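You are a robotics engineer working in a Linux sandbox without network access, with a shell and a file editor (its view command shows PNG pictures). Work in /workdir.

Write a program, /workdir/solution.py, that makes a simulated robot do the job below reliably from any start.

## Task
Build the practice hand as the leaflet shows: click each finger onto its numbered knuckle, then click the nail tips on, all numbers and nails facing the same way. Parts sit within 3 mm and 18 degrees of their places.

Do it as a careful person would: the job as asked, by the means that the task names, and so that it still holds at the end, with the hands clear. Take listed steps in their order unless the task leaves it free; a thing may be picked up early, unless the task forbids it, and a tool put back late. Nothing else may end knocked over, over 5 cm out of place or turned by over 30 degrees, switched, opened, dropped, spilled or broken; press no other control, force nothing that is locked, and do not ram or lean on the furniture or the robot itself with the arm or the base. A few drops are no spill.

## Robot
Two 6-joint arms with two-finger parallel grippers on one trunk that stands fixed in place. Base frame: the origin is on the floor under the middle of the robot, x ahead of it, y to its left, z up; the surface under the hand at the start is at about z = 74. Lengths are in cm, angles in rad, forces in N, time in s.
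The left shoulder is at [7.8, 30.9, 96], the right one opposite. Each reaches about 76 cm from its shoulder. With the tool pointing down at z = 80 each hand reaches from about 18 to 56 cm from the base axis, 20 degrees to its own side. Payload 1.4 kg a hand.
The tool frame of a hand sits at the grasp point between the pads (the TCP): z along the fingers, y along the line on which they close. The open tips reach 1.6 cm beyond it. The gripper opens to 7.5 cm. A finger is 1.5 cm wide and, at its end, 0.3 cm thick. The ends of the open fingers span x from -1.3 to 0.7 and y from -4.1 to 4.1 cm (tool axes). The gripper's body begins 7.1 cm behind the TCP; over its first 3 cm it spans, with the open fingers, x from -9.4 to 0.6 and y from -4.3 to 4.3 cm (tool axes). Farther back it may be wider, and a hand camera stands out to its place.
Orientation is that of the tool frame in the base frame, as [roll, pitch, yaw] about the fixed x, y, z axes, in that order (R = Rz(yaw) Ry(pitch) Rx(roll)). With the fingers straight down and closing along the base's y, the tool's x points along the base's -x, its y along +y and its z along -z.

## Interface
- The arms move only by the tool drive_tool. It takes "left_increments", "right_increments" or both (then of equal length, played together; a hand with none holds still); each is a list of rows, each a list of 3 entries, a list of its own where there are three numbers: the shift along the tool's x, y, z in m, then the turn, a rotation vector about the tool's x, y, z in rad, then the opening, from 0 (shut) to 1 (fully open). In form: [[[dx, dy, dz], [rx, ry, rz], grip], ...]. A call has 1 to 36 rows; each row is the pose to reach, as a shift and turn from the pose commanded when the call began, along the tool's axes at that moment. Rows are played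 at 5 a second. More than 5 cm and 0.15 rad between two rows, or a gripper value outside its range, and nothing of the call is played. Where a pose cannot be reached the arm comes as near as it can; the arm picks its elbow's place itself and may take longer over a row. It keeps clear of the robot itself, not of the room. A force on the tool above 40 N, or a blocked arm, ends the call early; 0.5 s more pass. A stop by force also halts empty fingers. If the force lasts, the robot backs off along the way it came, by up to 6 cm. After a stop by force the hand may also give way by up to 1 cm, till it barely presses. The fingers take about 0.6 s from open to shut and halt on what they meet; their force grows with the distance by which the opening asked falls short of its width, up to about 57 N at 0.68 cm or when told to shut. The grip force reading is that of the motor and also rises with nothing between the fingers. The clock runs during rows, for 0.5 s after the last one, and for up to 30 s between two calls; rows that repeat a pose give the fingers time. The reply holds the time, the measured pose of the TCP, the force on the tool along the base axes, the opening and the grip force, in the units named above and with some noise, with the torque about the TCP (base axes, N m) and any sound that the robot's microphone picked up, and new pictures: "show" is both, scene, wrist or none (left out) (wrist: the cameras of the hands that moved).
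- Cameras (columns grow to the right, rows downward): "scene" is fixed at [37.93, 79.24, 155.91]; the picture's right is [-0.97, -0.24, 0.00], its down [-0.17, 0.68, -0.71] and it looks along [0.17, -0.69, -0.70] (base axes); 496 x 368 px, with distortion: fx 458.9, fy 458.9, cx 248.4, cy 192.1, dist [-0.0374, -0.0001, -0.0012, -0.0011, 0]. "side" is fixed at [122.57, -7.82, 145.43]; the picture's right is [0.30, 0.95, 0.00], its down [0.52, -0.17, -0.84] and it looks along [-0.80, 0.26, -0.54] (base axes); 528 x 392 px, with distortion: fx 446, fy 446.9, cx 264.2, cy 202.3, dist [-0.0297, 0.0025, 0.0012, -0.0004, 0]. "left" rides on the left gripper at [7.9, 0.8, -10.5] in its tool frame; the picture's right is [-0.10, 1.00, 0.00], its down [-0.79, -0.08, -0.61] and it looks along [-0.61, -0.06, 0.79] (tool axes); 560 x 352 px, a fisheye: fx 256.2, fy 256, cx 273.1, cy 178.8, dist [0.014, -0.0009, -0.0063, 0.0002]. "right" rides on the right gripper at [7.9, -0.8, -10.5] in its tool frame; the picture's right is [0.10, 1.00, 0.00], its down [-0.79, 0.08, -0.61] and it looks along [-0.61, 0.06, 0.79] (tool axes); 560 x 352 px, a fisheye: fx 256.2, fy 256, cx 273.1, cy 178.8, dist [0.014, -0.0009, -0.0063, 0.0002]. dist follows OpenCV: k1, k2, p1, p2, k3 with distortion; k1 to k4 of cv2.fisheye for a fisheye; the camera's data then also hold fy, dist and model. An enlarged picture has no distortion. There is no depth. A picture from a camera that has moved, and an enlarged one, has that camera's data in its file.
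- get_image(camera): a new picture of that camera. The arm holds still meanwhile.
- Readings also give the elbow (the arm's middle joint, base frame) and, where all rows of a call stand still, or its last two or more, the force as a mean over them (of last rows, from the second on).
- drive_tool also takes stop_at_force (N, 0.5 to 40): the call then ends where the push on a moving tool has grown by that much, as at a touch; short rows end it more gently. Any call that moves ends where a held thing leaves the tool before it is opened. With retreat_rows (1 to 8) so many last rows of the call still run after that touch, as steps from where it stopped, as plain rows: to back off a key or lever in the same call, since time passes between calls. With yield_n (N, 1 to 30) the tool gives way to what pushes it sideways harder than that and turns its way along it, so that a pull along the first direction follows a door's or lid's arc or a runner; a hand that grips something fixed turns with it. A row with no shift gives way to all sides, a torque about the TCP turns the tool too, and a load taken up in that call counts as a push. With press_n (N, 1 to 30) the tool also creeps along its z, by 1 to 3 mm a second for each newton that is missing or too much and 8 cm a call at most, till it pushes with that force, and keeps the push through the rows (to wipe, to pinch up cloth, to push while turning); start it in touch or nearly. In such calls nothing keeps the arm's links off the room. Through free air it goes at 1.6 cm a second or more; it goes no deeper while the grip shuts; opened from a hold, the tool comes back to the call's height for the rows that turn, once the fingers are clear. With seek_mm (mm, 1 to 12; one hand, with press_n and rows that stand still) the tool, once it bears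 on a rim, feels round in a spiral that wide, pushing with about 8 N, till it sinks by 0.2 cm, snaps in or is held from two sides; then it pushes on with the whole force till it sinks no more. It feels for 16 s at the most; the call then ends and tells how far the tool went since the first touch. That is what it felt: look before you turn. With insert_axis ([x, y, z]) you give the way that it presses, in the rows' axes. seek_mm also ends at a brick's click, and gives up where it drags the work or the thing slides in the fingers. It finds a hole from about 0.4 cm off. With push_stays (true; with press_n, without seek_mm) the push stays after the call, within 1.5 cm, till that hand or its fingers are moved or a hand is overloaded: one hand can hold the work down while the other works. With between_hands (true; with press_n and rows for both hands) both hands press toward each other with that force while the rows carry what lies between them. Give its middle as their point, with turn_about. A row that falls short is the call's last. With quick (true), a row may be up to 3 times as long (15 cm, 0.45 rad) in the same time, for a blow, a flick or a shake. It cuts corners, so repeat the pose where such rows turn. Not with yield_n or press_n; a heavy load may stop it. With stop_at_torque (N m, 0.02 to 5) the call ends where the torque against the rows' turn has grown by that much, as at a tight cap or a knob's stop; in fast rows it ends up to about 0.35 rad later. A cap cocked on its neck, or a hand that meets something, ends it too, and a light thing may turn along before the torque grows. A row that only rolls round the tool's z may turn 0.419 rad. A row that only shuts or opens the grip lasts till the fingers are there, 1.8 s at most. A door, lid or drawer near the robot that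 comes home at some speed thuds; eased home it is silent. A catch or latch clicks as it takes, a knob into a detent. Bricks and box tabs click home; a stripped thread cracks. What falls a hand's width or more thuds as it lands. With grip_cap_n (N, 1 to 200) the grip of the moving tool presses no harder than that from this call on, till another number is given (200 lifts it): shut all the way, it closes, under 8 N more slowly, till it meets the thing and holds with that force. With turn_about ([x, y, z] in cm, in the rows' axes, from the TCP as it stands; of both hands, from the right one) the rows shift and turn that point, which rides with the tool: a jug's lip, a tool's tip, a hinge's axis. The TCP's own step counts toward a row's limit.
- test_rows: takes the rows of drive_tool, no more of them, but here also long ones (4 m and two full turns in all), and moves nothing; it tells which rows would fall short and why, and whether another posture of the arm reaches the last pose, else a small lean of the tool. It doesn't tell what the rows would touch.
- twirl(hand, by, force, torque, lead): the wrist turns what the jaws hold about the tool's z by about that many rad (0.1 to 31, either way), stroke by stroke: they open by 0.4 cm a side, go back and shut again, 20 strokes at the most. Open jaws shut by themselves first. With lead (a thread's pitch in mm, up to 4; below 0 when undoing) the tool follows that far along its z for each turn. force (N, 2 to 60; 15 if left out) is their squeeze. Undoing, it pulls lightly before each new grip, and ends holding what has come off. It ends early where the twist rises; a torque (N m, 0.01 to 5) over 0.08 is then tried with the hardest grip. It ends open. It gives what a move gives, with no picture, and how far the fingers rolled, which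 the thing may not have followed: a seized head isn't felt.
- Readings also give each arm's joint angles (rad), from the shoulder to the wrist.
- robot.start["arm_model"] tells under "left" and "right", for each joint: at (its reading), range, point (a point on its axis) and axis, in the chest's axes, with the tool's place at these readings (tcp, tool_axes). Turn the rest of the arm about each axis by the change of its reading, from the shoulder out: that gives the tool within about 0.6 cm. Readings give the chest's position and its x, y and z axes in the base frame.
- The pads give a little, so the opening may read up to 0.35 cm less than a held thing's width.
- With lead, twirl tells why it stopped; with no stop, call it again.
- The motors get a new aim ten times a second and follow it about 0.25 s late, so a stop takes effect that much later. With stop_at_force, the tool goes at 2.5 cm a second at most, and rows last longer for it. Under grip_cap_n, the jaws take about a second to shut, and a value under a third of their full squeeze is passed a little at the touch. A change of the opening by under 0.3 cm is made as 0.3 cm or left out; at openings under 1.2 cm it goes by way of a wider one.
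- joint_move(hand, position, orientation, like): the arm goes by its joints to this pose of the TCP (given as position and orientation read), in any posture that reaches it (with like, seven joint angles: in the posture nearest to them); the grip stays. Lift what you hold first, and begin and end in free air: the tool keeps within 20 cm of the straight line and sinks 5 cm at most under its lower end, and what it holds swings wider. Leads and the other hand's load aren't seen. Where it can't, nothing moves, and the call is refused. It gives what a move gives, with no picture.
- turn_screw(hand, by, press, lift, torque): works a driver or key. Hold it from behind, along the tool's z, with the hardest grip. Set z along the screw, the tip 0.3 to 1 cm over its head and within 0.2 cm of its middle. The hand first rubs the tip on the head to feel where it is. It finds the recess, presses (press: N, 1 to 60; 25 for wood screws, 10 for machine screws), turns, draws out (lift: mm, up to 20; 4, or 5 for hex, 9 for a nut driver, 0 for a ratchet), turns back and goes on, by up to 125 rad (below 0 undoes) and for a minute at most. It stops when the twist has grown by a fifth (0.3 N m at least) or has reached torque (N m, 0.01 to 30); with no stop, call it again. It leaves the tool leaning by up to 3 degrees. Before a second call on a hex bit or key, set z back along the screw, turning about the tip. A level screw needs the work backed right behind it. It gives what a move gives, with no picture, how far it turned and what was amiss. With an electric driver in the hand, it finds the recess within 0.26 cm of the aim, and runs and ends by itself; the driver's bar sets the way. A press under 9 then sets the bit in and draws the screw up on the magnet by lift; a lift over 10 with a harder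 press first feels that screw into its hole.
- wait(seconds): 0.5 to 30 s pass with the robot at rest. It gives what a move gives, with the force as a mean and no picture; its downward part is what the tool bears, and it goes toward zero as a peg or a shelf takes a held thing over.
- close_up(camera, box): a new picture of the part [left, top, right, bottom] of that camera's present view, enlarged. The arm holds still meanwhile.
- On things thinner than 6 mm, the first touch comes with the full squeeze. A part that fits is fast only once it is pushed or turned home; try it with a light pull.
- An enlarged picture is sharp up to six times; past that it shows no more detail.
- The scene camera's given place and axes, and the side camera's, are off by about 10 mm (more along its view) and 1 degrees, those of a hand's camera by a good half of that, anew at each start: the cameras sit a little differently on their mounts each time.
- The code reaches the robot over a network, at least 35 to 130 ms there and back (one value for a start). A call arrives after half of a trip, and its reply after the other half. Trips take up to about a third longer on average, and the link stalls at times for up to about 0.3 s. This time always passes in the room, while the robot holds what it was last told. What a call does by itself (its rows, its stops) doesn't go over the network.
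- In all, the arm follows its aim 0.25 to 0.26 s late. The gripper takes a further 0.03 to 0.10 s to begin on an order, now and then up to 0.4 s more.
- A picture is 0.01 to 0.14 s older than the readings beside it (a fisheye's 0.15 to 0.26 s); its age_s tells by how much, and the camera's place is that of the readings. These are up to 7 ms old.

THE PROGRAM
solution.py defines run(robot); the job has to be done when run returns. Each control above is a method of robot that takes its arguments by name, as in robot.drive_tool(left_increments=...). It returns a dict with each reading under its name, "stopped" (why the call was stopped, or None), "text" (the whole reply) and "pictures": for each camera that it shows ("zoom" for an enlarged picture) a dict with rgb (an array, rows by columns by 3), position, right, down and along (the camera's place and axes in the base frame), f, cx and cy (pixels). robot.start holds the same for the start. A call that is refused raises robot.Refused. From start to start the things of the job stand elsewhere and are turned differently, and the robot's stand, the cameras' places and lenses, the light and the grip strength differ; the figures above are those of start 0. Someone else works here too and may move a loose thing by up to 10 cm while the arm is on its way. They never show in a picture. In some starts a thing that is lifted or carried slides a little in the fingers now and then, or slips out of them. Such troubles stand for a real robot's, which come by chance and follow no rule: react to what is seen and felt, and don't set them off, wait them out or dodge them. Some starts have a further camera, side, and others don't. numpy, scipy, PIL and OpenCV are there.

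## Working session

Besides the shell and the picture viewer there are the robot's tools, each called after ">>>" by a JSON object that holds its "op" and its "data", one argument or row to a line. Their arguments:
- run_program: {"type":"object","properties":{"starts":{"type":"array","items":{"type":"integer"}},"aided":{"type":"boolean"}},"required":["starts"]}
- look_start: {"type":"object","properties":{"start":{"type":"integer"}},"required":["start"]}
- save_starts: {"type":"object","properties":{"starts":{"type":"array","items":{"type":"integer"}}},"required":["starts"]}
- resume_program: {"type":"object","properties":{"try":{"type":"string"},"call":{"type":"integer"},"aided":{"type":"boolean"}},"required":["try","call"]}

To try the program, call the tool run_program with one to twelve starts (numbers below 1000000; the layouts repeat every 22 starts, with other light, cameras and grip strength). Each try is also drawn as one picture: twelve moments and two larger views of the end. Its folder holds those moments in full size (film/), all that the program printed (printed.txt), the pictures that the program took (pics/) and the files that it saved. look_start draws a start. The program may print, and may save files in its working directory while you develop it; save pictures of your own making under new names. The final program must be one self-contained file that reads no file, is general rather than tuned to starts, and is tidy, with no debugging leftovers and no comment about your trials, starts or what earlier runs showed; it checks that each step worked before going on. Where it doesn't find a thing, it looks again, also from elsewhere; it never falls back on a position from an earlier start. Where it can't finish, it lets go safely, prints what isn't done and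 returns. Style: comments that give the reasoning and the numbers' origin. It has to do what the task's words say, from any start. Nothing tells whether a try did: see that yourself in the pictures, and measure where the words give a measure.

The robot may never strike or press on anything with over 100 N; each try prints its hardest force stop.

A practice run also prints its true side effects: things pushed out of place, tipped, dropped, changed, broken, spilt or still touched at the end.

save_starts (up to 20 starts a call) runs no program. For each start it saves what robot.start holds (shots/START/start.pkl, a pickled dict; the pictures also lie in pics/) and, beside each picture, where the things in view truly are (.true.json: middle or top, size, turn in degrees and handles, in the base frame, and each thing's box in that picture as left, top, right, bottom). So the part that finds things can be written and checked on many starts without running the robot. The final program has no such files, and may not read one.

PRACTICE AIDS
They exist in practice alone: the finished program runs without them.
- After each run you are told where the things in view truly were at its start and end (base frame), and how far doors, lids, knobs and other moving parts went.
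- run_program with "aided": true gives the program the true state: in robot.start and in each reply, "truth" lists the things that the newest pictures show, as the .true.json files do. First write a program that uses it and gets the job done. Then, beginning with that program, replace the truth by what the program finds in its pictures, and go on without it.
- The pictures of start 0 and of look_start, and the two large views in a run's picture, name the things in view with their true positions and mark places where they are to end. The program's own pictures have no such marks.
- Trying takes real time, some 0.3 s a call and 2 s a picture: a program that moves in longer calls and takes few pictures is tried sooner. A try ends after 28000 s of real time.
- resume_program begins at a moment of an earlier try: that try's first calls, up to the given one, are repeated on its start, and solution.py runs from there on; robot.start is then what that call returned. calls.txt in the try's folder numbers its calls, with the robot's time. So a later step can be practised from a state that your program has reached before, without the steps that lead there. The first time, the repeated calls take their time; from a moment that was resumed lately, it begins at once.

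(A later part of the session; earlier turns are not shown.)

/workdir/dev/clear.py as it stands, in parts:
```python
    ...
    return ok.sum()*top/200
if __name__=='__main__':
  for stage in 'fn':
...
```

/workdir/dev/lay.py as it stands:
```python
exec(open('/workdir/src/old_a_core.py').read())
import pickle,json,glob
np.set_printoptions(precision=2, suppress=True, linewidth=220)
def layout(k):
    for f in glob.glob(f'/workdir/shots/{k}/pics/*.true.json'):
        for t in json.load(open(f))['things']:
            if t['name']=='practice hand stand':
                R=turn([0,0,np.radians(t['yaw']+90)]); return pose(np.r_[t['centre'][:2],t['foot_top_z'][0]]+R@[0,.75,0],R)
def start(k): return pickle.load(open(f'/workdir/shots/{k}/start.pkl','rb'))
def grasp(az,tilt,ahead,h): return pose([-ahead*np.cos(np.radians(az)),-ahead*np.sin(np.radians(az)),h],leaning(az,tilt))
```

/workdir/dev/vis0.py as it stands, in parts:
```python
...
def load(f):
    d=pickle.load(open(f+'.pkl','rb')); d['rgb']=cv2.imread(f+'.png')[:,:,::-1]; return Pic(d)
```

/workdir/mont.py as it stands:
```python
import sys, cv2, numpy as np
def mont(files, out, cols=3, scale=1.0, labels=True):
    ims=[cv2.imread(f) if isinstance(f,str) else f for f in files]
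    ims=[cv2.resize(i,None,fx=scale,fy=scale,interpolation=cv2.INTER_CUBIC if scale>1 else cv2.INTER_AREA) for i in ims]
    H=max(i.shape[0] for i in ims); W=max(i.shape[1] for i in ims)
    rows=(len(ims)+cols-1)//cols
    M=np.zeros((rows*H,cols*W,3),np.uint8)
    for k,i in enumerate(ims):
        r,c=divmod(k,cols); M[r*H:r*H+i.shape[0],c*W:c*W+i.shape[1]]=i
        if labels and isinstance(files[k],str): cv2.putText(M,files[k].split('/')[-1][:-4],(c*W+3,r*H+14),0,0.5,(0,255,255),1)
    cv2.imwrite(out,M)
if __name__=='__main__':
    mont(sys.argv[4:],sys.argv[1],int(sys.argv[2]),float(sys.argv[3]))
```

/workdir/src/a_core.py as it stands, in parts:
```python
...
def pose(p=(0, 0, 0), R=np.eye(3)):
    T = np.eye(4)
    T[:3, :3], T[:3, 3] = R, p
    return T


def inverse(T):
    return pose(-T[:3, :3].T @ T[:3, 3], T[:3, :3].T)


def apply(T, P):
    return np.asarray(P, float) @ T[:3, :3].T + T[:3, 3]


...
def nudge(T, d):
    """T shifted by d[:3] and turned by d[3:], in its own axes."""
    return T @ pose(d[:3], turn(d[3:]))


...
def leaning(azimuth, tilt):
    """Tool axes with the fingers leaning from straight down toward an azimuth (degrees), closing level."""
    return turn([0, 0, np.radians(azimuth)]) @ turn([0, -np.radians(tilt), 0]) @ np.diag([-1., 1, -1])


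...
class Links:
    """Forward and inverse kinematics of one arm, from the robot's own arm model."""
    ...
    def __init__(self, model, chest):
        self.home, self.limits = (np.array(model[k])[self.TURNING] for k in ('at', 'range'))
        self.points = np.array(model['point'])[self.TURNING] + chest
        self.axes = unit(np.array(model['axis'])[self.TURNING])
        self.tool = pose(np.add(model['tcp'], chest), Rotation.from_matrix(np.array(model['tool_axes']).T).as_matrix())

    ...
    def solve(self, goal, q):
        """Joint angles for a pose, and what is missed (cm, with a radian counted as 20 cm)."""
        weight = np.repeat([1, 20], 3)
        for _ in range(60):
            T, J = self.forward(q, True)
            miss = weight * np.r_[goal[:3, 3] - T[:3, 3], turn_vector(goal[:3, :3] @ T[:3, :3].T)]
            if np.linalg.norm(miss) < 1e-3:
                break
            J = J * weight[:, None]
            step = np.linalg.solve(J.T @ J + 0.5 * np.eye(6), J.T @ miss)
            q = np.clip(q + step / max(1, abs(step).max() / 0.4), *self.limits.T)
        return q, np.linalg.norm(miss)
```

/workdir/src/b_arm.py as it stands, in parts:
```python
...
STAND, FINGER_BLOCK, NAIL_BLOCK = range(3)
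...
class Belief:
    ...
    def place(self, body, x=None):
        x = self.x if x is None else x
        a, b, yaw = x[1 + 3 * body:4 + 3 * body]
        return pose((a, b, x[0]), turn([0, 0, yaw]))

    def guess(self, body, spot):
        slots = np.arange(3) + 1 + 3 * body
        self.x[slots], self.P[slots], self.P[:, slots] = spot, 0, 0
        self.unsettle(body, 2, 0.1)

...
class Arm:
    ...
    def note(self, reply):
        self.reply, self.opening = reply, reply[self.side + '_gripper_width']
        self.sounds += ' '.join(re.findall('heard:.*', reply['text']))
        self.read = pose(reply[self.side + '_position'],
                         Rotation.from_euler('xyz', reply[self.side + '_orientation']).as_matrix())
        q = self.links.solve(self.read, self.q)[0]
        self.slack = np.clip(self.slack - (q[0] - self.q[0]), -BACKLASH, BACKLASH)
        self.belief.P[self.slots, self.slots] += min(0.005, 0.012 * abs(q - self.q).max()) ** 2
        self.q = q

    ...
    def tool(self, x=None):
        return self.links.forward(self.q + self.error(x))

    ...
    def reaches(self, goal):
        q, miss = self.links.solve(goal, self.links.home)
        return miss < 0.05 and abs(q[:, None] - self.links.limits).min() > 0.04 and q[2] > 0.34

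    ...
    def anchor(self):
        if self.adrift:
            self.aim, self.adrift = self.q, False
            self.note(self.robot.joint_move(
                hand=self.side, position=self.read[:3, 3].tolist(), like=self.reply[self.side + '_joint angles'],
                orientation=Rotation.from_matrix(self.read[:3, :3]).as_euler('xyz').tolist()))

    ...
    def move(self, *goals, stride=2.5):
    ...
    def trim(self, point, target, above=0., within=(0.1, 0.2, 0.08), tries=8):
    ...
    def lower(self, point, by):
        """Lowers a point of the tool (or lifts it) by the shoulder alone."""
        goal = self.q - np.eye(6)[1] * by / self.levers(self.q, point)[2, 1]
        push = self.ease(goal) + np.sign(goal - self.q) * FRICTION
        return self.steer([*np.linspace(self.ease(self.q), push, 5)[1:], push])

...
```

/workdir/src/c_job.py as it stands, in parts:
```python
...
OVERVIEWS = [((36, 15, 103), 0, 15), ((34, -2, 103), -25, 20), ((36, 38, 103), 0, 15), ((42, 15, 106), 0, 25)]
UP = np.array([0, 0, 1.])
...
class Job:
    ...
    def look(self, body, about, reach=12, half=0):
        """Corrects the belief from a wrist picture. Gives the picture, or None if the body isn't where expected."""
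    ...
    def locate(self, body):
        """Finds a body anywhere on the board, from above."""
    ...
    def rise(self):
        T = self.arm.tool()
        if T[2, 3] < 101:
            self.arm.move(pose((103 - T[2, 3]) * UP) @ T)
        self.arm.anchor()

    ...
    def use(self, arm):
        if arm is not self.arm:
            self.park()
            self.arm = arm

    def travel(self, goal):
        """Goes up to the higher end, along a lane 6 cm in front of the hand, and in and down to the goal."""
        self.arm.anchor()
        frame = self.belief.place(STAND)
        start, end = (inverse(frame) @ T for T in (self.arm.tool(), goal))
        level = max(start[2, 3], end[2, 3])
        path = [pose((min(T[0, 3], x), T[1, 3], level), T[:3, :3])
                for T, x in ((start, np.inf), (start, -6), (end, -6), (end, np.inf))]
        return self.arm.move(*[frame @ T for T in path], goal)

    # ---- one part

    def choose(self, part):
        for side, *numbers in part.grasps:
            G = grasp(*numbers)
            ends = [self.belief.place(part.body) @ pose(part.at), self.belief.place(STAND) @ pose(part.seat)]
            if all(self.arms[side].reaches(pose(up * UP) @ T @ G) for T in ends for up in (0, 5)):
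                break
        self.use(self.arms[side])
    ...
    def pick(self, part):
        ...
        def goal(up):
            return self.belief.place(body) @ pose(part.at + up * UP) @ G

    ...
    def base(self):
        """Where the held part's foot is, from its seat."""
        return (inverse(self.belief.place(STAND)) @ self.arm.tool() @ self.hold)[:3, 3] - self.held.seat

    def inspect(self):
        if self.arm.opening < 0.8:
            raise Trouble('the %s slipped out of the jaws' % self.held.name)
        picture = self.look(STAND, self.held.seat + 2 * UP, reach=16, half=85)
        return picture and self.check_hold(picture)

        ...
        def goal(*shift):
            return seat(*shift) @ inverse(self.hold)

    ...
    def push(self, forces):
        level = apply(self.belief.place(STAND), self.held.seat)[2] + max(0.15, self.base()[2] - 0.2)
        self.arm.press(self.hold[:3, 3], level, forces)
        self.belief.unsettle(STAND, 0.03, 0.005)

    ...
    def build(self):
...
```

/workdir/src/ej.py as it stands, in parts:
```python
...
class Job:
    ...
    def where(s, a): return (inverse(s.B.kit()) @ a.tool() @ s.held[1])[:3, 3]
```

```bash
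cd /workdir; for k in 3 8; do grep -h "PICK\|picked\|ON \|heard\|STOP\|FAIL\|press\|lower" runs/018_start$k/log.txt | cut -c1-110; done
```

```text
  12.4   11   2 PICK thumb
  29.3   29   3 picked True left 1.89 [ 1.42 -0.01  2.54]
  41.4   50   5 #26    lower 0.79 base [-0.01 -0.02  1.02] [-1.9, -0.1, 1.3]
  44.2   58   5 #27    press 6.0 base [-0.01 -0.13  0.16] [4.0, -1.7, 3.2]
  45.9   63   5 #28    press 14.0 base [-0.01 -0.13  0.1 ] [-3.3, 2.7, 4.7]
  48.9   71   5 #29 heard: snap
  48.9   71   5 #29    press 21.0 base [-0.04 -0.15  0.03] [-3.1, 3.0, 3.1]
  48.9   71   5 ON thumb 12
  55.1   78   5 PICK index finger
  67.5   91   5 picked True left 1.67 [ 2.11 -0.03  3.2 ]
  82.7  115   7 #53    lower 0.85 base [ 0.02 -0.07  0.78] [-4.1, 1.9, -0.8]
  85.5  123   7 #54    press 6.0 base [-0.06 -0.07  0.22] [4.2, -2.5, 4.8]
  87.2  128   7 #55 heard: snap
  87.2  128   7 #55    press 14.0 base [-0.24  0.04  0.02] [-4.0, 1.1, 3.0]
  87.2  128   7 ON index finger 14
  93.3  134   7 PICK little finger
 107.7  148   8 picked True left 1.59 [1.56 0.08 2.79]
 117.8  163   9 #74    lower 0.81 base [-0.01 -0.07  0.98] [0.6, 0.3, 1.2]
 120.6  170   9 #75    press 6.0 base [0.05 0.05 0.14] [3.0, 0.2, 4.8]
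 122.3  175   9 #76    press 14.0 base [0.11 0.1  0.14] [2.8, -0.2, 2.6]
 125.3  182   9 #77 heard: snap
 125.3  182   9 #77    press 21.0 base [0.09 0.09 0.01] [-2.2, -0.4, 2.0]
 125.3  182   9 ON little finger 10
 131.4  188   9 PICK middle finger
 147.7  203  10 picked True left 1.65 [ 2.67 -0.04  4.02]
 159.2  221  11 #98    lower 0.72 base [-0.03 -0.01  1.06] [0.5, 1.6, 1.3]
 162.0  229  11 #99    press 6.0 base [0.   0.14 0.14] [-0.2, -1.2, 3.9]
 163.7  234  11 #100    press 14.0 base [0.02 0.12 0.12] [-1.9, -0.4, 3.6]
 166.1  240  11 #101 heard: snap
 166.1  240  11 #101    press 21.0 base [-0.06  0.17  0.01] [-1.5, -1.6, 2.4]
 166.1  240  11 ON middle finger 10
 172.1  246  11 PICK ring finger
 185.5  261  11 picked True left 1.65 [2.91 0.04 4.19]
 196.7  281  12 #119    lower 0.87 base [-0.01  0.03  0.94] [-1.9, 0.4, -0.5]
 199.5  289  12 #120    press 6.0 base [-0.04  0.24  0.14] [0.7, -0.3, 5.4]
 201.2  293  12 #121    press 14.0 base [-0.07  0.19  0.14] [3.0, 0.1, 5.5]
 203.6  300  12 #122    press 21.0 base [-0.08  0.18  0.14] [0.8, -0.4, 5.6]
 206.3  308  12 #123 heard: snap
 206.3  308  12 #123    press 27.0 base [-0.07  0.23 -0.01] [-0.5, -1.0, 5.1]
 206.3  308  12 ON ring finger 11
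 212.4  315  13 PICK red nail tip
 233.0  339  15 picked True left 1.54 [ 0.79 -0.01  1.92]
 245.0  372  16 #145    lower 0.8 base [-0.06 -0.02  0.79] [-2.1, 1.1, 2.9]
 247.8  379  16 #146    press 6.0 base [-0.05 -0.12  0.65] [1.5, -1.8, 7.8]
 250.5  387  16 #147    press 6.0 base [-0.06 -0.14  0.62] [-0.5, 0.7, 5.3]
 253.3  395  16 #148    press 6.0 base [-0.05 -0.13  0.62] [1.1, -0.9, 5.2]
 266.1  432  16 #159    lower 0.86 base [-0.12 -0.01  0.76] [-2.6, 1.3, 1.8]
 268.9  440  16 #160    press 6.0 base [-0.12 -0.1   0.64] [1.0, -0.4, 4.5]
 271.6  447  16 #161    press 6.0 base [-0.12 -0.14  0.65] [2.2, -1.2, 6.5]
 274.5  455  16 #162    press 6.0 base [-0.1  -0.16  0.61] [1.1, -2.5, 6.0]
 287.5  490  17 #173    lower 0.74 base [-0.1   0.01  0.76] [-1.9, 1.4, 0.1]
 290.2  498  17 #174    press 6.0 base [-0.08 -0.1   0.64] [0.4, -0.3, 4.3]
 293.0  505  17 #175    press 6.0 base [-0.06 -0.14  0.61] [1.4, -0.8, 5.5]
 295.7  513  17 #176    press 6.0 base [-0.07 -0.16  0.56] [-1.3, 1.5, 4.0]
 310.6  555  18 #190    lower 0.86 base [-0.05  0.04  0.75] [-3.3, 3.3, 1.2]
 313.3  562  18 #191    press 6.0 base [-0.01 -0.03  0.65] [3.7, -2.5, 7.2]
 316.1  570  18 #192    press 6.0 base [-0.08 -0.08  0.62] [0.2, 0.0, 5.9]
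 318.9  578  18 #193    press 6.0 base [-0.05 -0.11  0.57] [-2.4, 0.9, 5.6]
 332.8  619  19 #205    lower 0.45 base [-0.11  0.01  0.82] [-1.9, 1.7, 0.2]
 335.6  628  19 #206    press 6.0 base [-0.08 -0.06  0.63] [-2.0, 2.3, 3.8]
 338.3  635  19 #207    press 6.0 base [-0.13 -0.1   0.66] [2.5, -1.1, 5.8]
 341.1  643  19 #208    press 6.0 base [-0.14 -0.13  0.63] [-0.6, 2.4, 4.3]
 349.6  667  19 #216    lower 0.86 base [ 0.04 -0.13  0.79] [-2.5, 2.7, 0.5]
 352.4  675  19 #217    press 6.0 base [-0.07 -0.08  0.68] [2.0, -1.9, 5.9]
 355.1  684  19 #218    press 6.0 base [-0.09 -0.11  0.68] [1.2, -0.8, 4.8]
 357.9  692  19 #219    press 6.0 base [-0.11 -0.11  0.65] [-0.8, 0.8, 4.6]
  12.0   11   2 PICK thumb
  32.6   35   4 picked True left 1.89 [1.53 0.05 2.55]
  48.7   60   5 #33    lower 0.91 base [-0.04  0.    0.53] [-3.7, 3.8, -0.6]
  51.5   69   5 #34    press 6.0 base [-0.05 -0.14  0.12] [1.0, 0.6, 5.8]
  53.3   73   5 #35 heard: snap
  53.3   73   5 #35    press 14.0 base [-0.12 -0.1  -0.04] [-3.5, 3.1, 2.4]
  53.3   73   5 ON thumb 14
  59.7   80   5 PICK index finger
  74.8   94   5 picked True left 1.66 [1.95 0.01 3.1 ]
  84.2  109   6 #54    lower 0.85 base [-0.02  0.01  0.86] [1.1, -1.2, 0.3]
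  87.0  117   6 #55    press 6.0 base [ 0.02 -0.03  0.22] [2.1, -1.5, 4.4]
  88.8  121   6 #56    press 14.0 base [-0.03 -0.03  0.15] [-0.6, 0.1, 2.7]
  91.8  129   6 #57    press 21.0 base [ 0.01 -0.05  0.14] [0.4, 0.9, 3.6]
  95.6  139   6 #58 heard: snap
  95.6  139   6 #58    press 27.0 base [-0.01 -0.04  0.01] [-3.2, 2.7, 3.1]
  95.6  139   6 ON index finger 10
 102.0  145   6 PICK little finger
 116.6  159   7 picked True left 1.58 [ 1.62 -0.01  2.83]
 128.8  178   9 #79    lower 0.82 base [-0.11 -0.05  1.09] [-2.8, 0.4, 1.0]
 131.6  185   9 #80    press 6.0 base [0.04 0.03 0.13] [-1.8, 0.8, 2.5]
 133.4  189   9 #81    press 14.0 base [0.05 0.02 0.12] [-4.5, 2.3, 2.5]
 136.4  195   9 #82 heard: snap
 136.4  195   9 #82    press 21.0 base [0.05 0.   0.01] [-2.2, 0.0, 2.7]
 136.4  195   9 ON little finger 12
 142.6  201   9 PICK middle finger
 155.9  214   9 picked True left 1.66 [ 2.45 -0.04  4.13]
 166.6  231  10 #99    lower 0.89 base [-0.03  0.05  0.97] [-2.6, 1.5, 0.3]
 169.4  238  10 #100    press 6.0 base [0.01 0.1  0.22] [3.9, -1.7, 3.5]
 171.3  243  10 #101    press 14.0 base [0.02 0.08 0.17] [2.4, -1.0, 5.1]
 174.3  251  10 #102 heard: snap
 174.3  251  10 #102    press 21.0 base [-0.05  0.14  0.02] [-6.0, 2.3, 2.1]
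 174.3  251  10 ON middle finger 9
 181.1  259  10 PICK ring finger
 194.7  273  11 picked True left 1.63 [3.14 0.06 4.14]
 209.9  303  12 #123    lower 0.68 base [-0.01  0.05  1.09] [-0.8, 1.2, 1.0]
 212.9  313  12 #124    press 6.0 base [0.06 0.36 0.12] [-3.1, 1.2, 3.8]
 214.7  318  12 #125    press 14.0 base [0.   0.3  0.11] [-5.7, 1.2, 1.9]
 217.7  327  12 #126 heard: snap
 217.7  327  12 #126    press 21.0 base [0.   0.38 0.02] [-3.3, 0.4, 2.2]
 217.7  327  12 ON ring finger 13
 223.8  334  12 PICK red nail tip
 250.0  365  14 picked True right 1.5 [0.76 0.01 1.96]
 260.9  395  15 #148    lower 0.72 base [-0.1  -0.04  0.76] [-3.7, -1.9, 2.9]
 263.6  404  15 #149    press 6.0 base [-0.06 -0.01  0.63] [-0.6, -1.1, 6.8]
 266.4  413  15 #150    press 6.0 base [-0.02 -0.04  0.62] [0.8, 1.6, 6.4]
 269.2  422  15 #151    press 6.0 base [-0.02 -0.01  0.64] [2.5, 0.8, 6.5]
 275.8  442  16 #157    lower 0.82 base [-0.09 -0.04  0.8 ] [-2.0, -1.1, 2.6]
 278.6  450  16 #158    press 6.0 base [-0.06 -0.    0.67] [-1.5, -1.3, 4.9]
 281.4  458  16 #159    press 6.0 base [-0.04 -0.01  0.7 ] [1.7, 1.0, 6.2]
 284.2  466  16 #160    press 6.0 base [-0.07  0.03  0.66] [0.8, 0.3, 8.0]
 292.0  490  16 #167    lower 0.93 base [-0.11 -0.06  0.81] [-1.7, -0.3, 2.1]
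 294.8  498  16 #168    press 6.0 base [-0.06 -0.03  0.7 ] [-1.3, -0.9, 6.1]
 297.6  506  16 #169    press 6.0 base [-0.06 -0.03  0.67] [0.8, 0.4, 7.5]
 300.3  514  16 #170    press 6.0 base [-0.04 -0.06  0.68] [3.4, 1.8, 7.1]
 308.9  540  17 #177    lower 0.71 base [-0.1  -0.07  0.84] [-3.4, -2.1, 2.3]
 311.7  548  17 #178    press 6.0 base [-0.08 -0.05  0.75] [2.6, 1.3, 7.2]
 314.5  556  17 #179    press 6.0 base [-0.06 -0.01  0.65] [-4.0, -2.6, 5.5]
 317.4  565  17 #180    press 6.0 base [-0.05 -0.03  0.69] [-0.1, -0.7, 6.5]
 323.9  584  18 #186    lower 0.73 base [-0.11 -0.06  0.78] [-5.1, -4.0, 1.3]
 326.6  592  18 #187    press 6.0 base [-0.1  -0.02  0.7 ] [1.3, 0.9, 5.3]
 329.4  601  18 #188    press 6.0 base [-0.07 -0.03  0.64] [-3.0, -1.6, 6.0]
 332.2  611  18 #189    press 6.0 base [-0.06 -0.04  0.63] [0.5, -0.9, 7.5]
 341.0  638  18 #197    lower 0.74 base [-0.12 -0.03  0.78] [-3.3, -0.8, 2.4]
 343.9  648  18 #198    press 6.0 base [-0.06 -0.03  0.68] [-1.7, -0.8, 5.4]
 346.7  657  18 #199    press 6.0 base [-0.04 -0.07  0.63] [2.0, 1.1, 6.6]
 349.4  666  18 #200    press 6.0 base [-0.04 -0.08  0.62] [2.2, 0.3, 6.5]
```

```bash
cd /workdir; awk '/PICK red/{f=1} f' runs/018_start3/log.txt | head -40 | cut -c1-200; cd runs/018_start3; ls v1[2-5]*; python3 ../../mont.py ../../pics/a.png 3 1 $(ls v1[2-3]*look.jpg | tail -3) $(ls v1[3-5]*hold.jpg | head -3)
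```

```text
 212.4  315  13 PICK red nail tip
 214.2  316  13 #127   move left 1 to [ 47.45  16.95 103.  ] miss [-0.12 -0.    0.08] [-0.  -0.2  0.2]
 218.3  319  13 #128   move left 1 to [ 36.  15. 103.] miss [-0.04  0.07 -0.11] [-0.3  0.2 -0. ]
 218.3  322  14 LOCATED 2 [48.36 -5.15  0.02] 74.71281577960598
 225.8  327  14 #130   move left 5 to [50.34 -8.65 82.81] miss [-0.06 -0.18 -0.05] [-0.  -0.1 -0.3]
 225.8  328  14 #131  look 2 {'reach': 40} q 0.79 corr [-0.6  -0.23 -0.35] 
 228.2  330  14 #132   move left 2 to [50.79 -8.54 77.98] miss [-0.32 -0.35 -0.04] [ 0.3 -0.   0.2]
 228.2  331  14 #133  look 2 {} q 0.72 corr [ 0.31  0.35 -0.02] 
 228.2  331  14    trim True 0 [-0.02  0.01 -0.06] -> [-0.02  0.01 -0.06] [[-7.0, 5.0], [-22.0, 19.0], [-13.0, 9.0]]
 230.6  335  15 #135  look 2 {} q 0.70 corr [-0.   -0.01 -0.  ] 
 233.0  339  15 #136   move left 1 to [51.   -8.45 79.93] miss [ 0.    0.01 -0.53] [0.  0.1 0.2]
 233.0  339  15 picked True left 1.54 [ 0.79 -0.01  1.92]
 237.3  347  15 #137   move left 5 to [48.13  8.35 91.33] miss [-0.03 -0.02  0.22] [-0.1  0.2 -0.1]
 237.3  348  15 #138  look 0 {'reach': 40} q 0.73 corr [-0.28 -0.32  0.17] 
 237.3  350  15 #139  look 0 {'reach': 16, 'half': 85} q 0.69 corr [-0.06 -0.01 -0.01] 
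 237.3  350  15      hold 0.73 0.74 [0.04 0.04 0.03] [-0.1 -0. ] loose [0.06 0.06 0.03] [ 0.4 -0.6] BASE [-3.33 -0.34  2.21] [-0.4  0.  -0.6]
 240.4  357  15 #140   move left 2 to [51.2   8.38 91.08] miss [-0.08  0.03 -0.09] [-0.1  0.2  0. ]
 240.4  358  15 #141  look 0 {'reach': 16, 'half': 85} q 0.72 corr [-0.05 -0.05  0.01] 
 240.4  358  16      hold 0.71 0.71 [0.03 0.03 0.03] [-0.2 -0. ] loose [0.06 0.03 0.03] [-0.1 -0.6] BASE [-0.14 -0.03  1.52] [-0.1  0.2 -0.3]
 243.0  365  16    trim True 2 [-0.14 -0.03  0.72] -> [ 0.05 -0.    0.49] [[-6.0, 5.0], [-22.0, 19.0], [-11.0, 8.0]]
 243.0  366  16 #144  look 0 {'reach': 16, 'half': 85} q 0.69 corr [-0.05 -0.11  0.01] 
 243.0  366  16      hold 0.71 0.71 [0.03 0.03 0.03] [-0.2  0. ] loose [0.06 0.06 0.03] [ 0.4 -0.4] BASE [-0.   -0.12  1.3 ] [ 0.   0.4 -0.5]
 243.0  366  16    trim True 0 [ 0.   -0.12  0.5 ] -> [ 0.   -0.12  0.5 ] [[-6.0, 5.0], [-22.0, 19.0], [-11.0, 8.0]]
 245.0  372  16 #145    lower 0.8 base [-0.06 -0.02  0.79] [-2.1, 1.1, 2.9]
 247.8  379  16 #146    press 6.0 base [-0.05 -0.12  0.65] [1.5, -1.8, 7.8]
 250.5  387  16 #147    press 6.0 base [-0.06 -0.14  0.62] [-0.5, 0.7, 5.3]
 253.3  395  16 #148    press 6.0 base [-0.05 -0.13  0.62] [1.1, -0.9, 5.2]
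 256.2  404  16 #150   move left 1 to [51.11  8.38 91.09] miss [ 0.06 -0.01 -0.97] [-0.3  0.8  0.2]
 256.2  405  16 #151  look 0 {'reach': 16, 'half': 85} q 0.68 corr [-0.03  0.01  0.  ] 
 256.2  405  16      hold 0.74 0.73 [0.03 0.03 0.03] [-0.1 -0. ] loose [0.05 0.04 0.04] [-0.  -0.6] BASE [-0.11  0.    0.62] [ 0.3  0.8 -0.3]
 264.6  428  16    trim True 7 [-0.11 -0.   -0.18] -> [ 0.01 -0.09  0.56] [[-4.0, 5.0], [-30.0, 19.0], [-19.0, 11.0]]
 266.1  432  16 #159    lower 0.86 base [-0.12 -0.01  0.76] [-2.6, 1.3, 1.8]
 268.9  440  16 #160    press 6.0 base [-0.12 -0.1   0.64] [1.0, -0.4, 4.5]
 271.6  447  16 #161    press 6.0 base [-0.12 -0.14  0.65] [2.2, -1.2, 6.5]
 274.5  455  16 #162    press 6.0 base [-0.1  -0.16  0.61] [1.1, -2.5, 6.0]
 277.4  463  16 #164   move left 1 to [51.11  8.32 91.09] miss [ 0.05  0.06 -0.93] [0.3 1.  0.2]
 277.4  464  17 #165  look 0 {'reach': 16, 'half': 85} q 0.68 corr [ 0.02 -0.   -0.02] 
 277.4  465  17      hold 0.74 0.74 [0.05 0.03 0.02] [-0.3  0. ] loose [0.08 0.04 0.03] [-0.1 -0.7] BASE [-0.09 -0.01  0.63] [-0.2  1.1 -0.3]
 285.9  486  17    trim True 7 [-0.09 -0.01 -0.17] -> [ 0.01 -0.09  0.44] [[-3.0, 5.0], [-30.0, 19.0], [-21.0, 4.0]]
 287.5  490  17 #173    lower 0.74 base [-0.1   0.01  0.76] [-1.9, 1.4, 0.1]
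v131_look.jpg
v133_look.jpg
v135_look.jpg
v138_look.jpg
v139_hold.jpg
v141_hold.jpg
v144_hold.jpg
v151_hold.jpg
```

View /workdir/pics/a.png

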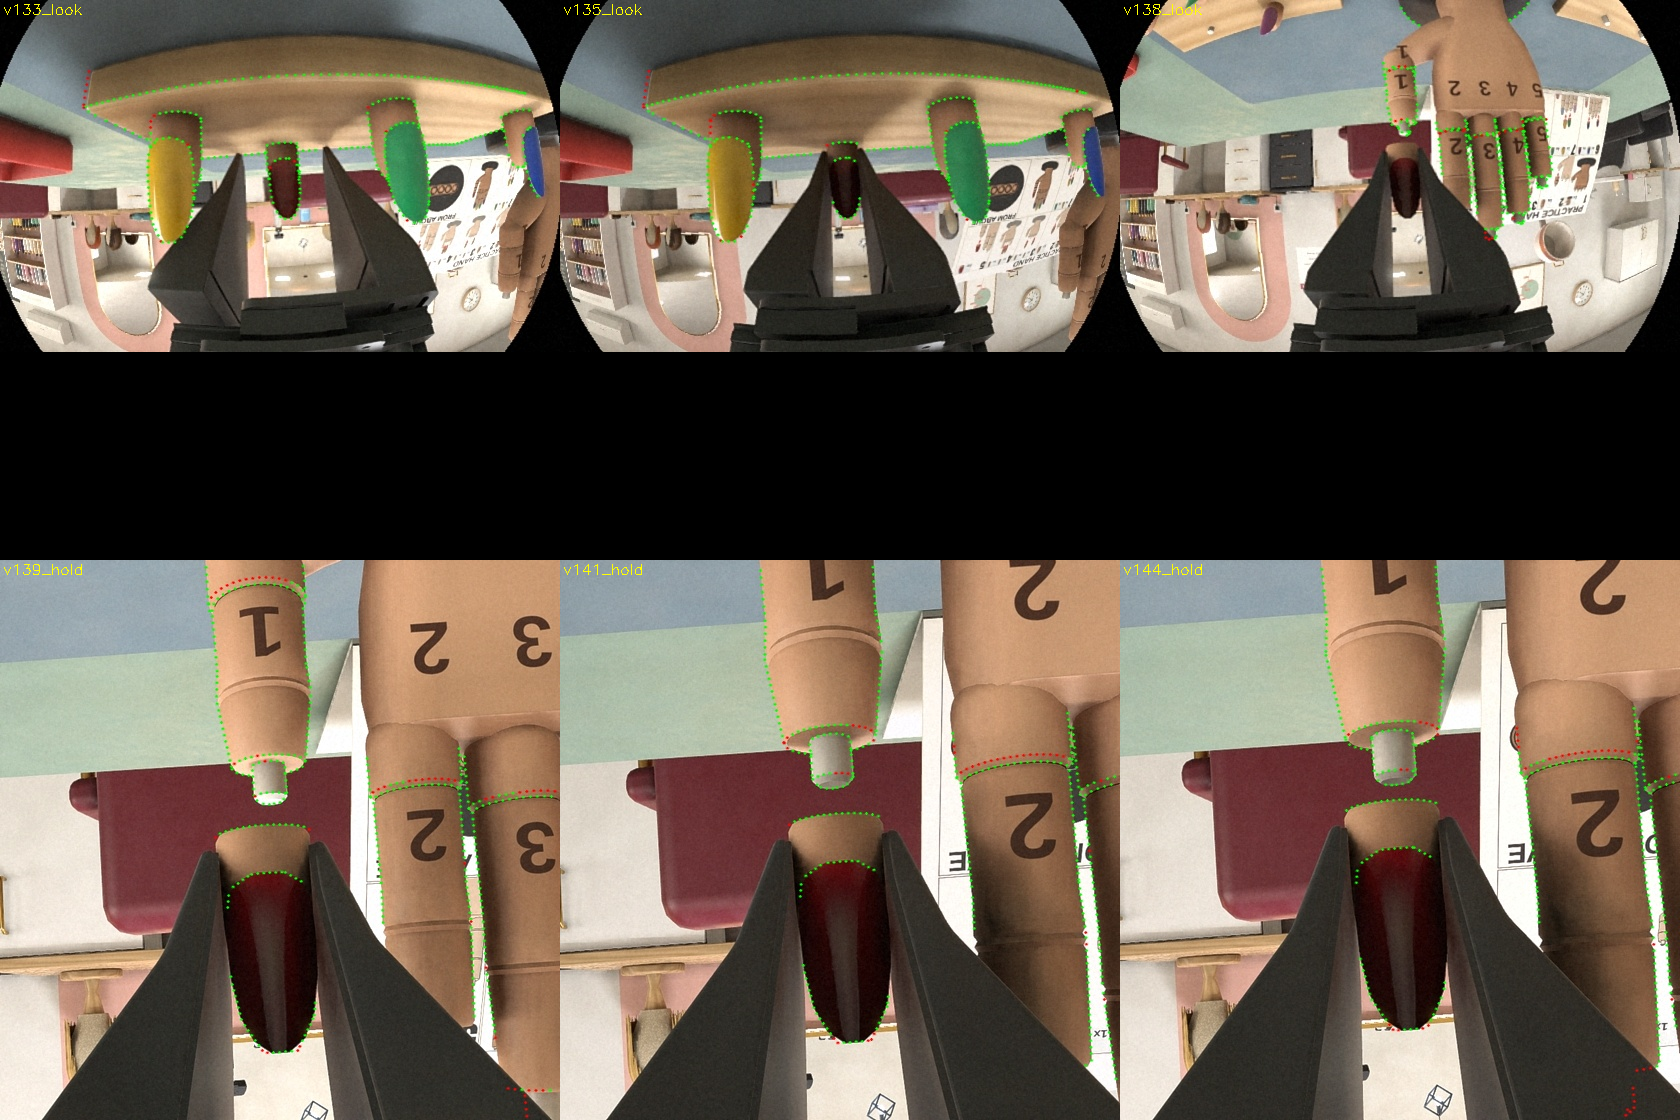

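```bash
cd /workdir; cat >> src/x_dbg.py <<'E'
def resumed(robot, k, done):
    class Fake: start = pickle.load(open('/workdir/shots/%d/start.pkl' % (k % 22 if k >= 40 else k), 'rb'))
    j = Job(Fake)
    for a in j.arms.values(): a.robot = robot; a.note(robot.start); a.note(robot.start); a.aim = a.q; a.grip = min(1, a.opening / 7.5)
    for p in j.parts[:done]: p.done, p.body, p.at = True, STAND, p.seat
    return j
E
cat > src/e11.py <<'E'

def run(robot):
    j = resumed(robot, 3, 5); j.locate(STAND); part = j.parts[5]; j.pick(part); arm = j.arm
    seat = lambda *s: j.belief.place(STAND) @ pose(part.seat + s); goal = lambda *s: seat(*s) @ inverse(j.hold)
    j.travel(goal(-3, 0, part.peg + 1)); j.look(STAND, part.seat, reach=40); j.inspect()
    arm.move(goal(-1.5, 0, part.peg + 0.8), goal(0, 0, part.peg + 0.8), stride=0.7)
    for _ in range(2):
        j.inspect(); point = j.hold[:3, 3]; arm.trim(point, seat(0, 0, part.peg)[:3, 3], .5)
    arm.lower(point, j.base()[2] - part.peg + 0.3); print('low', j.base()); j.inspect(); print('seen', j.base())
    for F in (6, 9, 12, 15, 18, 21, 25, 29):
        j.push([-F / 2 * UP] + [np.array([3 * np.cos(t), 3 * np.sin(t), -F]) for t in np.arange(9) * np.pi / 4] + [-F * UP, -F / 2 * UP, 0 * UP, 0 * UP])
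        b = j.base(); j.inspect(); print(F, b, 'seen', j.base(), arm.sounds)
        if 'snap' in arm.sounds: break
E
cat src/a_core.py src/b_arm.py src/c_job.py src/x_dbg.py src/e11.py > solution.py; grep -n "PICK red" -B2 runs/018_start3/log.txt | cut -c1-80; sed -n 124,128p runs/018_start3/calls.txt
```

```text
138- 206.3  308  12 ON ring finger 11
139- 212.4  315  13 #126   move left 2 to [47.41 16.77 97.51] miss [0.04 0.18 0.
140: 212.4  315  13 PICK red nail tip
124 207.3 s drive_tool
125 209.2 s drive_tool
126 212.4 s drive_tool
127 214.2 s drive_tool
128 218.3 s drive_tool
```

>>> {"op": "resume_program", "data": {
  "try": "018_start3",
  "call": 127
}}

```text
start 3: the program crashed; ended at 233 s after 9 calls; force stops 0; side effects: ph tip pegs is still touched; picture: runs/019_start3/film.png
truly, at the start (base frame, cm): practice hand stand middle [52.0, 14.2, 82.5], turned -89.0 degrees; practice thumb middle [45.4, 33.8, 78.4], turned -89.0 degrees; red nail tip middle [51.6, -8.6, 78.0], turned -89.0 degrees; practice index finger middle [45.5, 26.8, 79.1], turned -89.0 degrees; blue nail tip middle [45.9, 1.8, 78.0], turned -89.0 degrees; practice middle finger middle [50.9, 37.4, 79.6], turned -89.0 degrees; yellow nail tip middle [46.1, -12.2, 78.0], turned -89.0 degrees; practice ring finger middle [45.2, 40.8, 79.3], turned -89.0 degrees; green nail tip middle [46.0, -5.2, 78.0], turned -89.0 degrees; practice little finger middle [51.0, 30.4, 78.6], turned -89.0 degrees; purple nail tip middle [51.5, -1.6, 78.0], turned -89.0 degrees; nail peg block middle [48.8, -5.1, 75.8], turned -89.0 degrees; scrap tray middle [48.5, -27.5, 75.2], turned -90.0 degrees; finger peg block middle [48.2, 33.9, 76.0], turned -89.0 degrees
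truly, at the end (base frame, cm): practice hand stand middle [52.0, 14.2, 82.5], turned -89.0 degrees; practice thumb middle [52.1, 8.5, 86.4], turned -89.0 degrees; red nail tip middle [50.0, -12.3, 77.0], turned 19.0 degrees; practice index finger middle [52.0, 11.7, 91.6], turned -85.0 degrees; blue nail tip middle [45.9, 1.8, 78.0], turned -89.0 degrees; practice middle finger middle [52.0, 13.8, 92.5], turned -88.0 degrees; yellow nail tip middle [46.1, -12.1, 78.0], turned -89.0 degrees; practice ring finger middle [52.0, 16.0, 92.0], turned -92.0 degrees; green nail tip middle [46.0, -5.2, 78.0], turned -89.0 degrees; practice little finger middle [51.9, 18.1, 90.4], turned -87.0 degrees; purple nail tip middle [51.1, -4.7, 77.0], turned -29.0 degrees; nail peg block middle [48.9, -5.1, 75.8], turned -89.0 degrees; scrap tray middle [48.5, -27.5, 75.2], turned -90.0 degrees; practice hand board middle [57.0, 15.0, 74.4], turned -89.0 degrees; finger peg block middle [48.0, 33.9, 76.0], turned -89.0 degrees
STOPPED 228.9 stopped in row 30 (left hand): the arm was blocked (hand on something outside); the commanded pose is now the measured one
pick failed red nail tip 232.7
Traceback (most recent call last):
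  File "solution.py", line 908, in run
    j.travel(goal(-3, 0, part.peg + 1)); j.look(STAND, part.seat, reach=40); j.inspect()
             ~~~~^^^^^^^^^^^^^^^^^^^^^
  File "solution.py", line 907, in <lambda>
    seat = lambda *s: j.belief.place(STAND) @ pose(part.seat + s); goal = lambda *s: seat(*s) @ inverse(j.hold)
                                                                                                ~~~~~~~^^^^^^^^
  File "solution.py", line 26, in inverse
    return pose(-T[:3, :3].T @ T[:3, 3], T[:3, :3].T)
                 ~^^^^^^^^
TypeError: 'NoneType' object is not subscriptable
```

```bash
cd /workdir; cut -c1-200 runs/019_start3/log.txt; wc -l src/{a_core,b_arm,c_job,x_dbg}.py; ls runs/019_start3 runs/019_start3/pics
```

```text
 219.0  300   1 #2   move left 1 to [ 36.  15. 103.] miss [-0.03  0.04 -0.15] [-0.2  0.4  0. ]
 219.0  301   2 LOCATED 0 [51.99 15.54  0.08] 74.68194091370488
 219.0  301   2 PICK red nail tip
 221.4  303   2 #4   move left 1 to [ 36.  15. 103.] miss [-0.   -0.06  0.1 ] [ 0.2 -0.1 -0.3]
 221.4  304   3 LOCATED 2 [49.92 -4.68  0.07] 74.6766679303637
 228.9  313   3 #6 STOPPED stopped in row 30 (left hand): the arm was blocked (hand on something outside); the commanded pose is now the measured one
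 228.9  313   3 #6   move left 5 to [52.07 -8.08 82.78] miss [-2.39  6.09 -3.24] [-25.4  -2.9  19.6]
 228.9  314   3 #7  look 2 {'reach': 40} q 0.68 corr [ 0.92  1.07 -0.79] 
 232.7  323   3 #8   move left 2 to [51.33 -8.19 78.17] miss [-0.2  -0.42 -0.69] [ 1.2  3.3 -2.4]
 232.7  324   3 #9  look 2 {} q 0.15 corr [0. 0. 0.] FAIL
 232.7  324   3 picked False left 4.21 
  350 src/a_core.py
  189 src/b_arm.py
  292 src/c_job.py
   72 src/x_dbg.py
  903 total
runs/019_start3:
calls.txt
film
film.png
log.txt
pics
printed.txt
solution.py
v007_look.jpg
v009_look.jpg

runs/019_start3/pics:
159_left.json
159_left.png
161_left.json
161_left.png
164_left.json
164_left.png
166_left.json
166_left.png
```

```bash
cd /workdir/runs/019_start3; ls film; python3 ../../mont.py ../../pics/a.png 3 1 pics/159_left.png v007_look.jpg v009_look.jpg $(ls film/* | tail -3); cat calls.txt | tail -12
```

```text
00_0s.png
01_21s.png
02_34s.png
03_52s.png
04_72s.png
05_88s.png
06_101s.png
07_122s.png
08_148s.png
09_177s.png
10_201s.png
11_233s.png
125 209.2 s drive_tool
126 212.4 s drive_tool
127 214.2 s drive_tool
128 215.1 s joint_move
129 219.0 s drive_tool
130 219.1 s get_image
131 221.4 s drive_tool
132 221.4 s get_image
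133 228.9 s drive_tool
134 229.0 s get_image
135 232.7 s drive_tool
136 232.7 s get_image
```

View /workdir/pics/a.png

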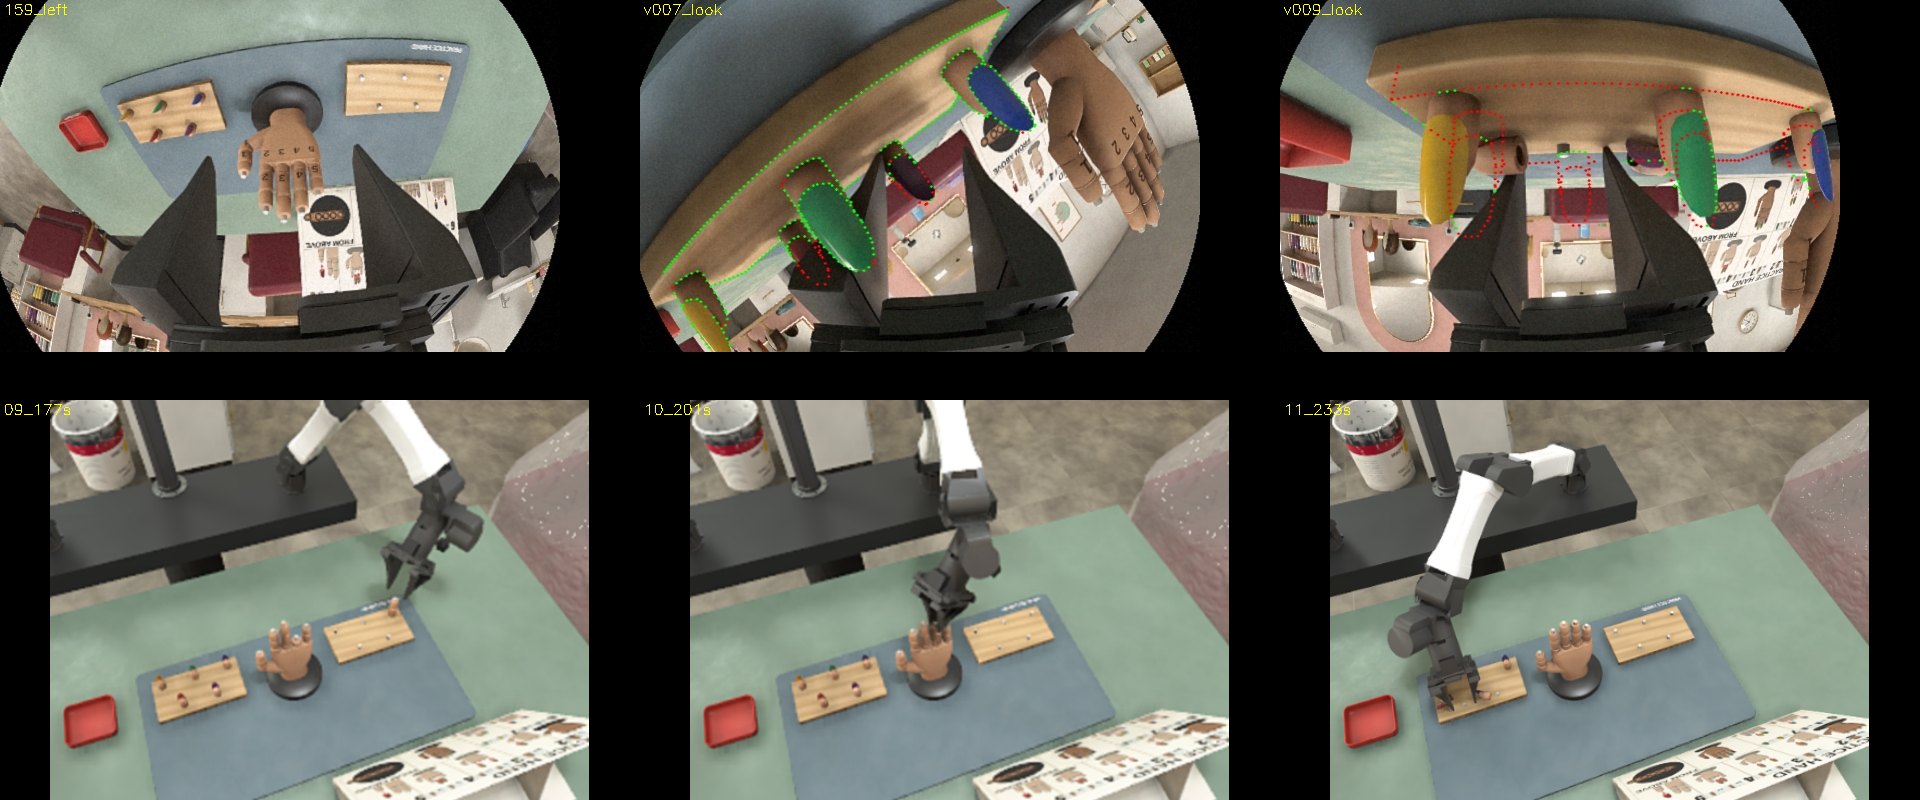

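```bash
cd /workdir; cat > dev/ik0.py <<'E'
exec(open('/workdir/dev/lay.py').read())
s=start(3); K=Links(s['arm_model']['left'],s['chest position']); print(K.limits.T)
q=K.solve(pose((36,15,103),leaning(0,15)),K.home)[0]
R=leaning(7,48)
for p in [(46,-8,103),(48,-8,103),(50,-8,103),(52,-8,103),(52,-8,100),(52,-8,96),(52,-8,92),(52,-8,88),(52,-8,83),(52,-8,78)]:
    q,e=K.solve(pose(p,R),q); print(p,q,e)
E
python3 dev/ik0.py
```

```text
[[-2.58 -1.54  0.03 -1.54  0.03 -2.06]
 [ 3.02  2.06  3.05  1.54  3.11  2.06]]
(46, -8, 103) [0.91 0.97 0.32 1.32 2.26 0.83] 0.32691425537223207
(48, -8, 103) [0.88 0.92 0.43 1.23 2.24 0.8 ] 1.3885365955115898
(50, -8, 103) [0.85 0.94 0.43 1.19 2.23 0.76] 2.2238271661465396
(52, -8, 103) [0.82 0.95 0.43 1.15 2.21 0.73] 3.10952753642376
(52, -8, 100) [0.82 1.   0.43 1.11 2.21 0.73] 1.867753904571849
(52, -8, 96) [0.82 1.16 0.24 1.15 2.21 0.74] 0.11846463005134078
(52, -8, 92) [0.82 1.02 0.68 0.86 2.21 0.74] 0.00014920408766164848
(52, -8, 88) [0.82 1.01 0.86 0.69 2.21 0.74] 0.0004771006836464454
(52, -8, 83) [0.82 1.05 0.98 0.53 2.21 0.74] 0.000245634606370098
(52, -8, 78) [0.82 1.13 1.03 0.4  2.21 0.74] 0.00013358816766304642
```

```bash
cd /workdir; python3 - <<'E'
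s=open('src/a_core.py').read()
s=s.replace('''        self.points = np.array(model['point'])''','''        self.limits[2, 0] = 0.3
        self.points = np.array(model['point'])''')
s=s.replace('''            J = J * weight[:, None]
            step = np.linalg.solve(J.T @ J + 0.5 * np.eye(6), J.T @ miss)
''','''            J = J * weight[:, None]
            pull = J.T @ miss
            J = J * ~np.where(pull < 0, q <= self.limits[:, 0], q >= self.limits[:, 1])
            step = np.linalg.solve(J.T @ J + (0.5 + 10 * np.linalg.norm(miss)) * np.eye(6), J.T @ miss)
''').replace('''            if np.linalg.norm(miss) < 1e-3:
                break
''','').replace('''/ 0.4), *self.limits.T)
''','''/ 0.4), *self.limits.T)
            if abs(step).max() < 1e-5:
                break
''')
open('src/a_core.py','w').write(s)
s=open('src/b_arm.py').read()
s=s.replace(" > 0.04 and q[2] > 0.34"," > 0.04")
open('src/b_arm.py','w').write(s)
s=open('src/c_job.py').read()
a=s.index("    def travel("); b=s.index("    # ---- one part")
s=s[:a]+'''    def travel(self, goal):
        """Goes up clear of the blocks' parts, along a lane 6 cm in front of the hand, and in and down to the goal."""
        self.arm.anchor()
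        frame = self.belief.place(STAND)
        start, end = (inverse(frame) @ T for T in (self.arm.tool(), goal))
        floor = 1.4 + max([1] + [part.height for part in self.parts if part.body not in (STAND, None)]) + 3
        if self.held:
            floor += max(0, start[2, 3] - (start @ self.hold)[2, 3] - 1.5)
        path = [pose((min(T[0, 3], x), T[1, 3], max(T[2, 3], floor)), T[:3, :3])
                for T, x in ((start, np.inf), (start, -6), (end, -6), (end, np.inf))]
        return self.arm.move(*[frame @ T for T in path], goal)

'''+s[b:]
open('src/c_job.py','w').write(s)
E
cat > dev/dry.py <<'E'
import sys
exec(open('/workdir/dev/lay.py').read())
for f in ('a_core','b_arm','c_job'): exec(open(f'/workdir/src/{f}.py').read())
class Fake:
    def __init__(s,k):
        s.start=start(k); s.r={k:v for k,v in s.start.items()}; s.r['stopped']=None; s.r['text']='heard: snap'; s.t=0
        s.T={h:pose(s.r[h+'_position'],Rotation.from_euler('xyz',s.r[h+'_orientation']).as_matrix()) for h in('left','right')}
    def put(s,h,T):
        s.T[h]=T; s.r[h+'_position']=T[:3,3]; s.r[h+'_orientation']=Rotation.from_matrix(T[:3,:3]).as_euler('xyz'); return dict(s.r)
    def joint_move(s,hand,position,orientation,like): return s.put(hand,s.T[hand])
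    def drive_tool(s,**k):
        (n,rows),=k.items(); h=n.split('_')[0]; d,w,g=rows[-1]; s.t+=len(rows)*.2+.5
        s.r[h+'_gripper_width']=max(g*7.5,W[0]); return s.put(h,nudge(s.T[h],np.r_[np.array(d)*100,w]))
W=[0]; BAD=[]; CUR=['']
Arm.calibrate=lambda s: np.eye(4)
_solve=Links.solve; _move=Arm.move
def move(s,*g,**k):
    worst=[0,None]
    def solve(l,goal,q):
        r=_solve(l,goal,q)
        if r[1]>worst[0]: worst[:]=r[1],goal[:3,3],r[0]
        return r
    Links.solve=solve; r=_move(s,*g,**k); Links.solve=_solve
    if worst[0]>.2: BAD.append('%s %s miss %.1f at %s q %s'%(CUR[0],s.side,*worst))
    return r
Arm.move=move
def one(k,dx):
    K=pose([dx,0,0])@layout(k); R=Fake(k); j=Job(R); del BAD[:]; sides=[]
    def locate(body):
        j.use(j.arms['left']); j.rise(); j.arm.move(pose(OVERVIEWS[0][0],leaning(*OVERVIEWS[0][1:])))
        j.belief.guess(body,(*apply(K,[(0,0,0),(-3.5,19,0),(-3.5,-20,0)][body])[:2],np.arctan2(K[1,0],K[0,0]))); j.found.add(body)
    j.locate=locate; j.look=lambda *a,**k:True; j.inspect=lambda:True; j.work_on=lambda p:True
    def click(p): j.arm.move(j.belief.place(STAND)@pose(p.seat)@inverse(j.hold)); return True
    j.click_home=click; Arm.trim=lambda *a,**k:True; Arm.lower=lambda *a:True
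    pick=j.pick
    def p2(p): CUR[0]=p.name; W[0]=p.width-.15; r=pick(p); sides.append(j.arm.side[0]); return r
    j.pick=p2; j.build(); print(k,dx,K[:2,3],''.join(sides),'%.0fs'%R.t); [print('    ',b) for b in BAD]
if __name__=='__main__':
    for k in range(22): one(k,float(sys.argv[1]))
E
time python3 dev/dry.py 0
```

```text
0 0.0 [51.89  6.85] lllllrllll 277s
1 0.0 [52.7  17.35] llllllllll 265s
2 0.0 [51.13 11.35] llllllllll 265s
3 0.0 [51.99 14.95] llllllllll 264s
4 0.0 [51.33 17.65] llllllllll 263s
5 0.0 [56.14 28.05] llllllllll 265s
     green nail tip right miss 0.4 at [ 26.55  -5.94 103.  ] q [0.76 0.29 1.3  1.54 1.56 0.76]
     middle finger left miss 0.4 at [56.05 51.25 89.  ] q [-0.54  1.24  0.3   1.46  0.85 -1.38]
     ring finger left miss 0.4 at [50.72 55.1  86.5 ] q [-0.68  1.2   0.49  1.54  0.79 -1.7 ]
6 0.0 [51.43  7.75] llllllllll 265s
7 0.0 [51.67 22.75] llllllllll 267s
     green nail tip right miss 0.5 at [ 26.91  -5.27 103.  ] q [0.78 0.31 1.27 1.54 1.58 0.77]
8 0.0 [51.97  3.45] lllllrllll 277s
9 0.0 [51.97  9.55] lllllrllll 278s
10 0.0 [51.36 19.55] llllllllll 261s
11 0.0 [52.01 17.15] llllllllll 265s
12 0.0 [47.29  8.95] llllllllll 264s
13 0.0 [51.69 17.95] llllllllll 265s
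14 0.0 [47.03 11.85] llllllllll 262s
15 0.0 [46.41 11.95] llllllllll 264s
16 0.0 [51.79 19.95] llllllllll 265s
17 0.0 [51.3   4.25] lllllrllll 277s
18 0.0 [51.9  12.75] llllllllll 265s
19 0.0 [47.03 14.05] llllllllll 266s
20 0.0 [51.2  17.45] llllllllll 265s
21 0.0 [47.19 12.15] llllllllll 265s
real	0m23.266s
user	0m23.343s
sys	0m0.100s
```

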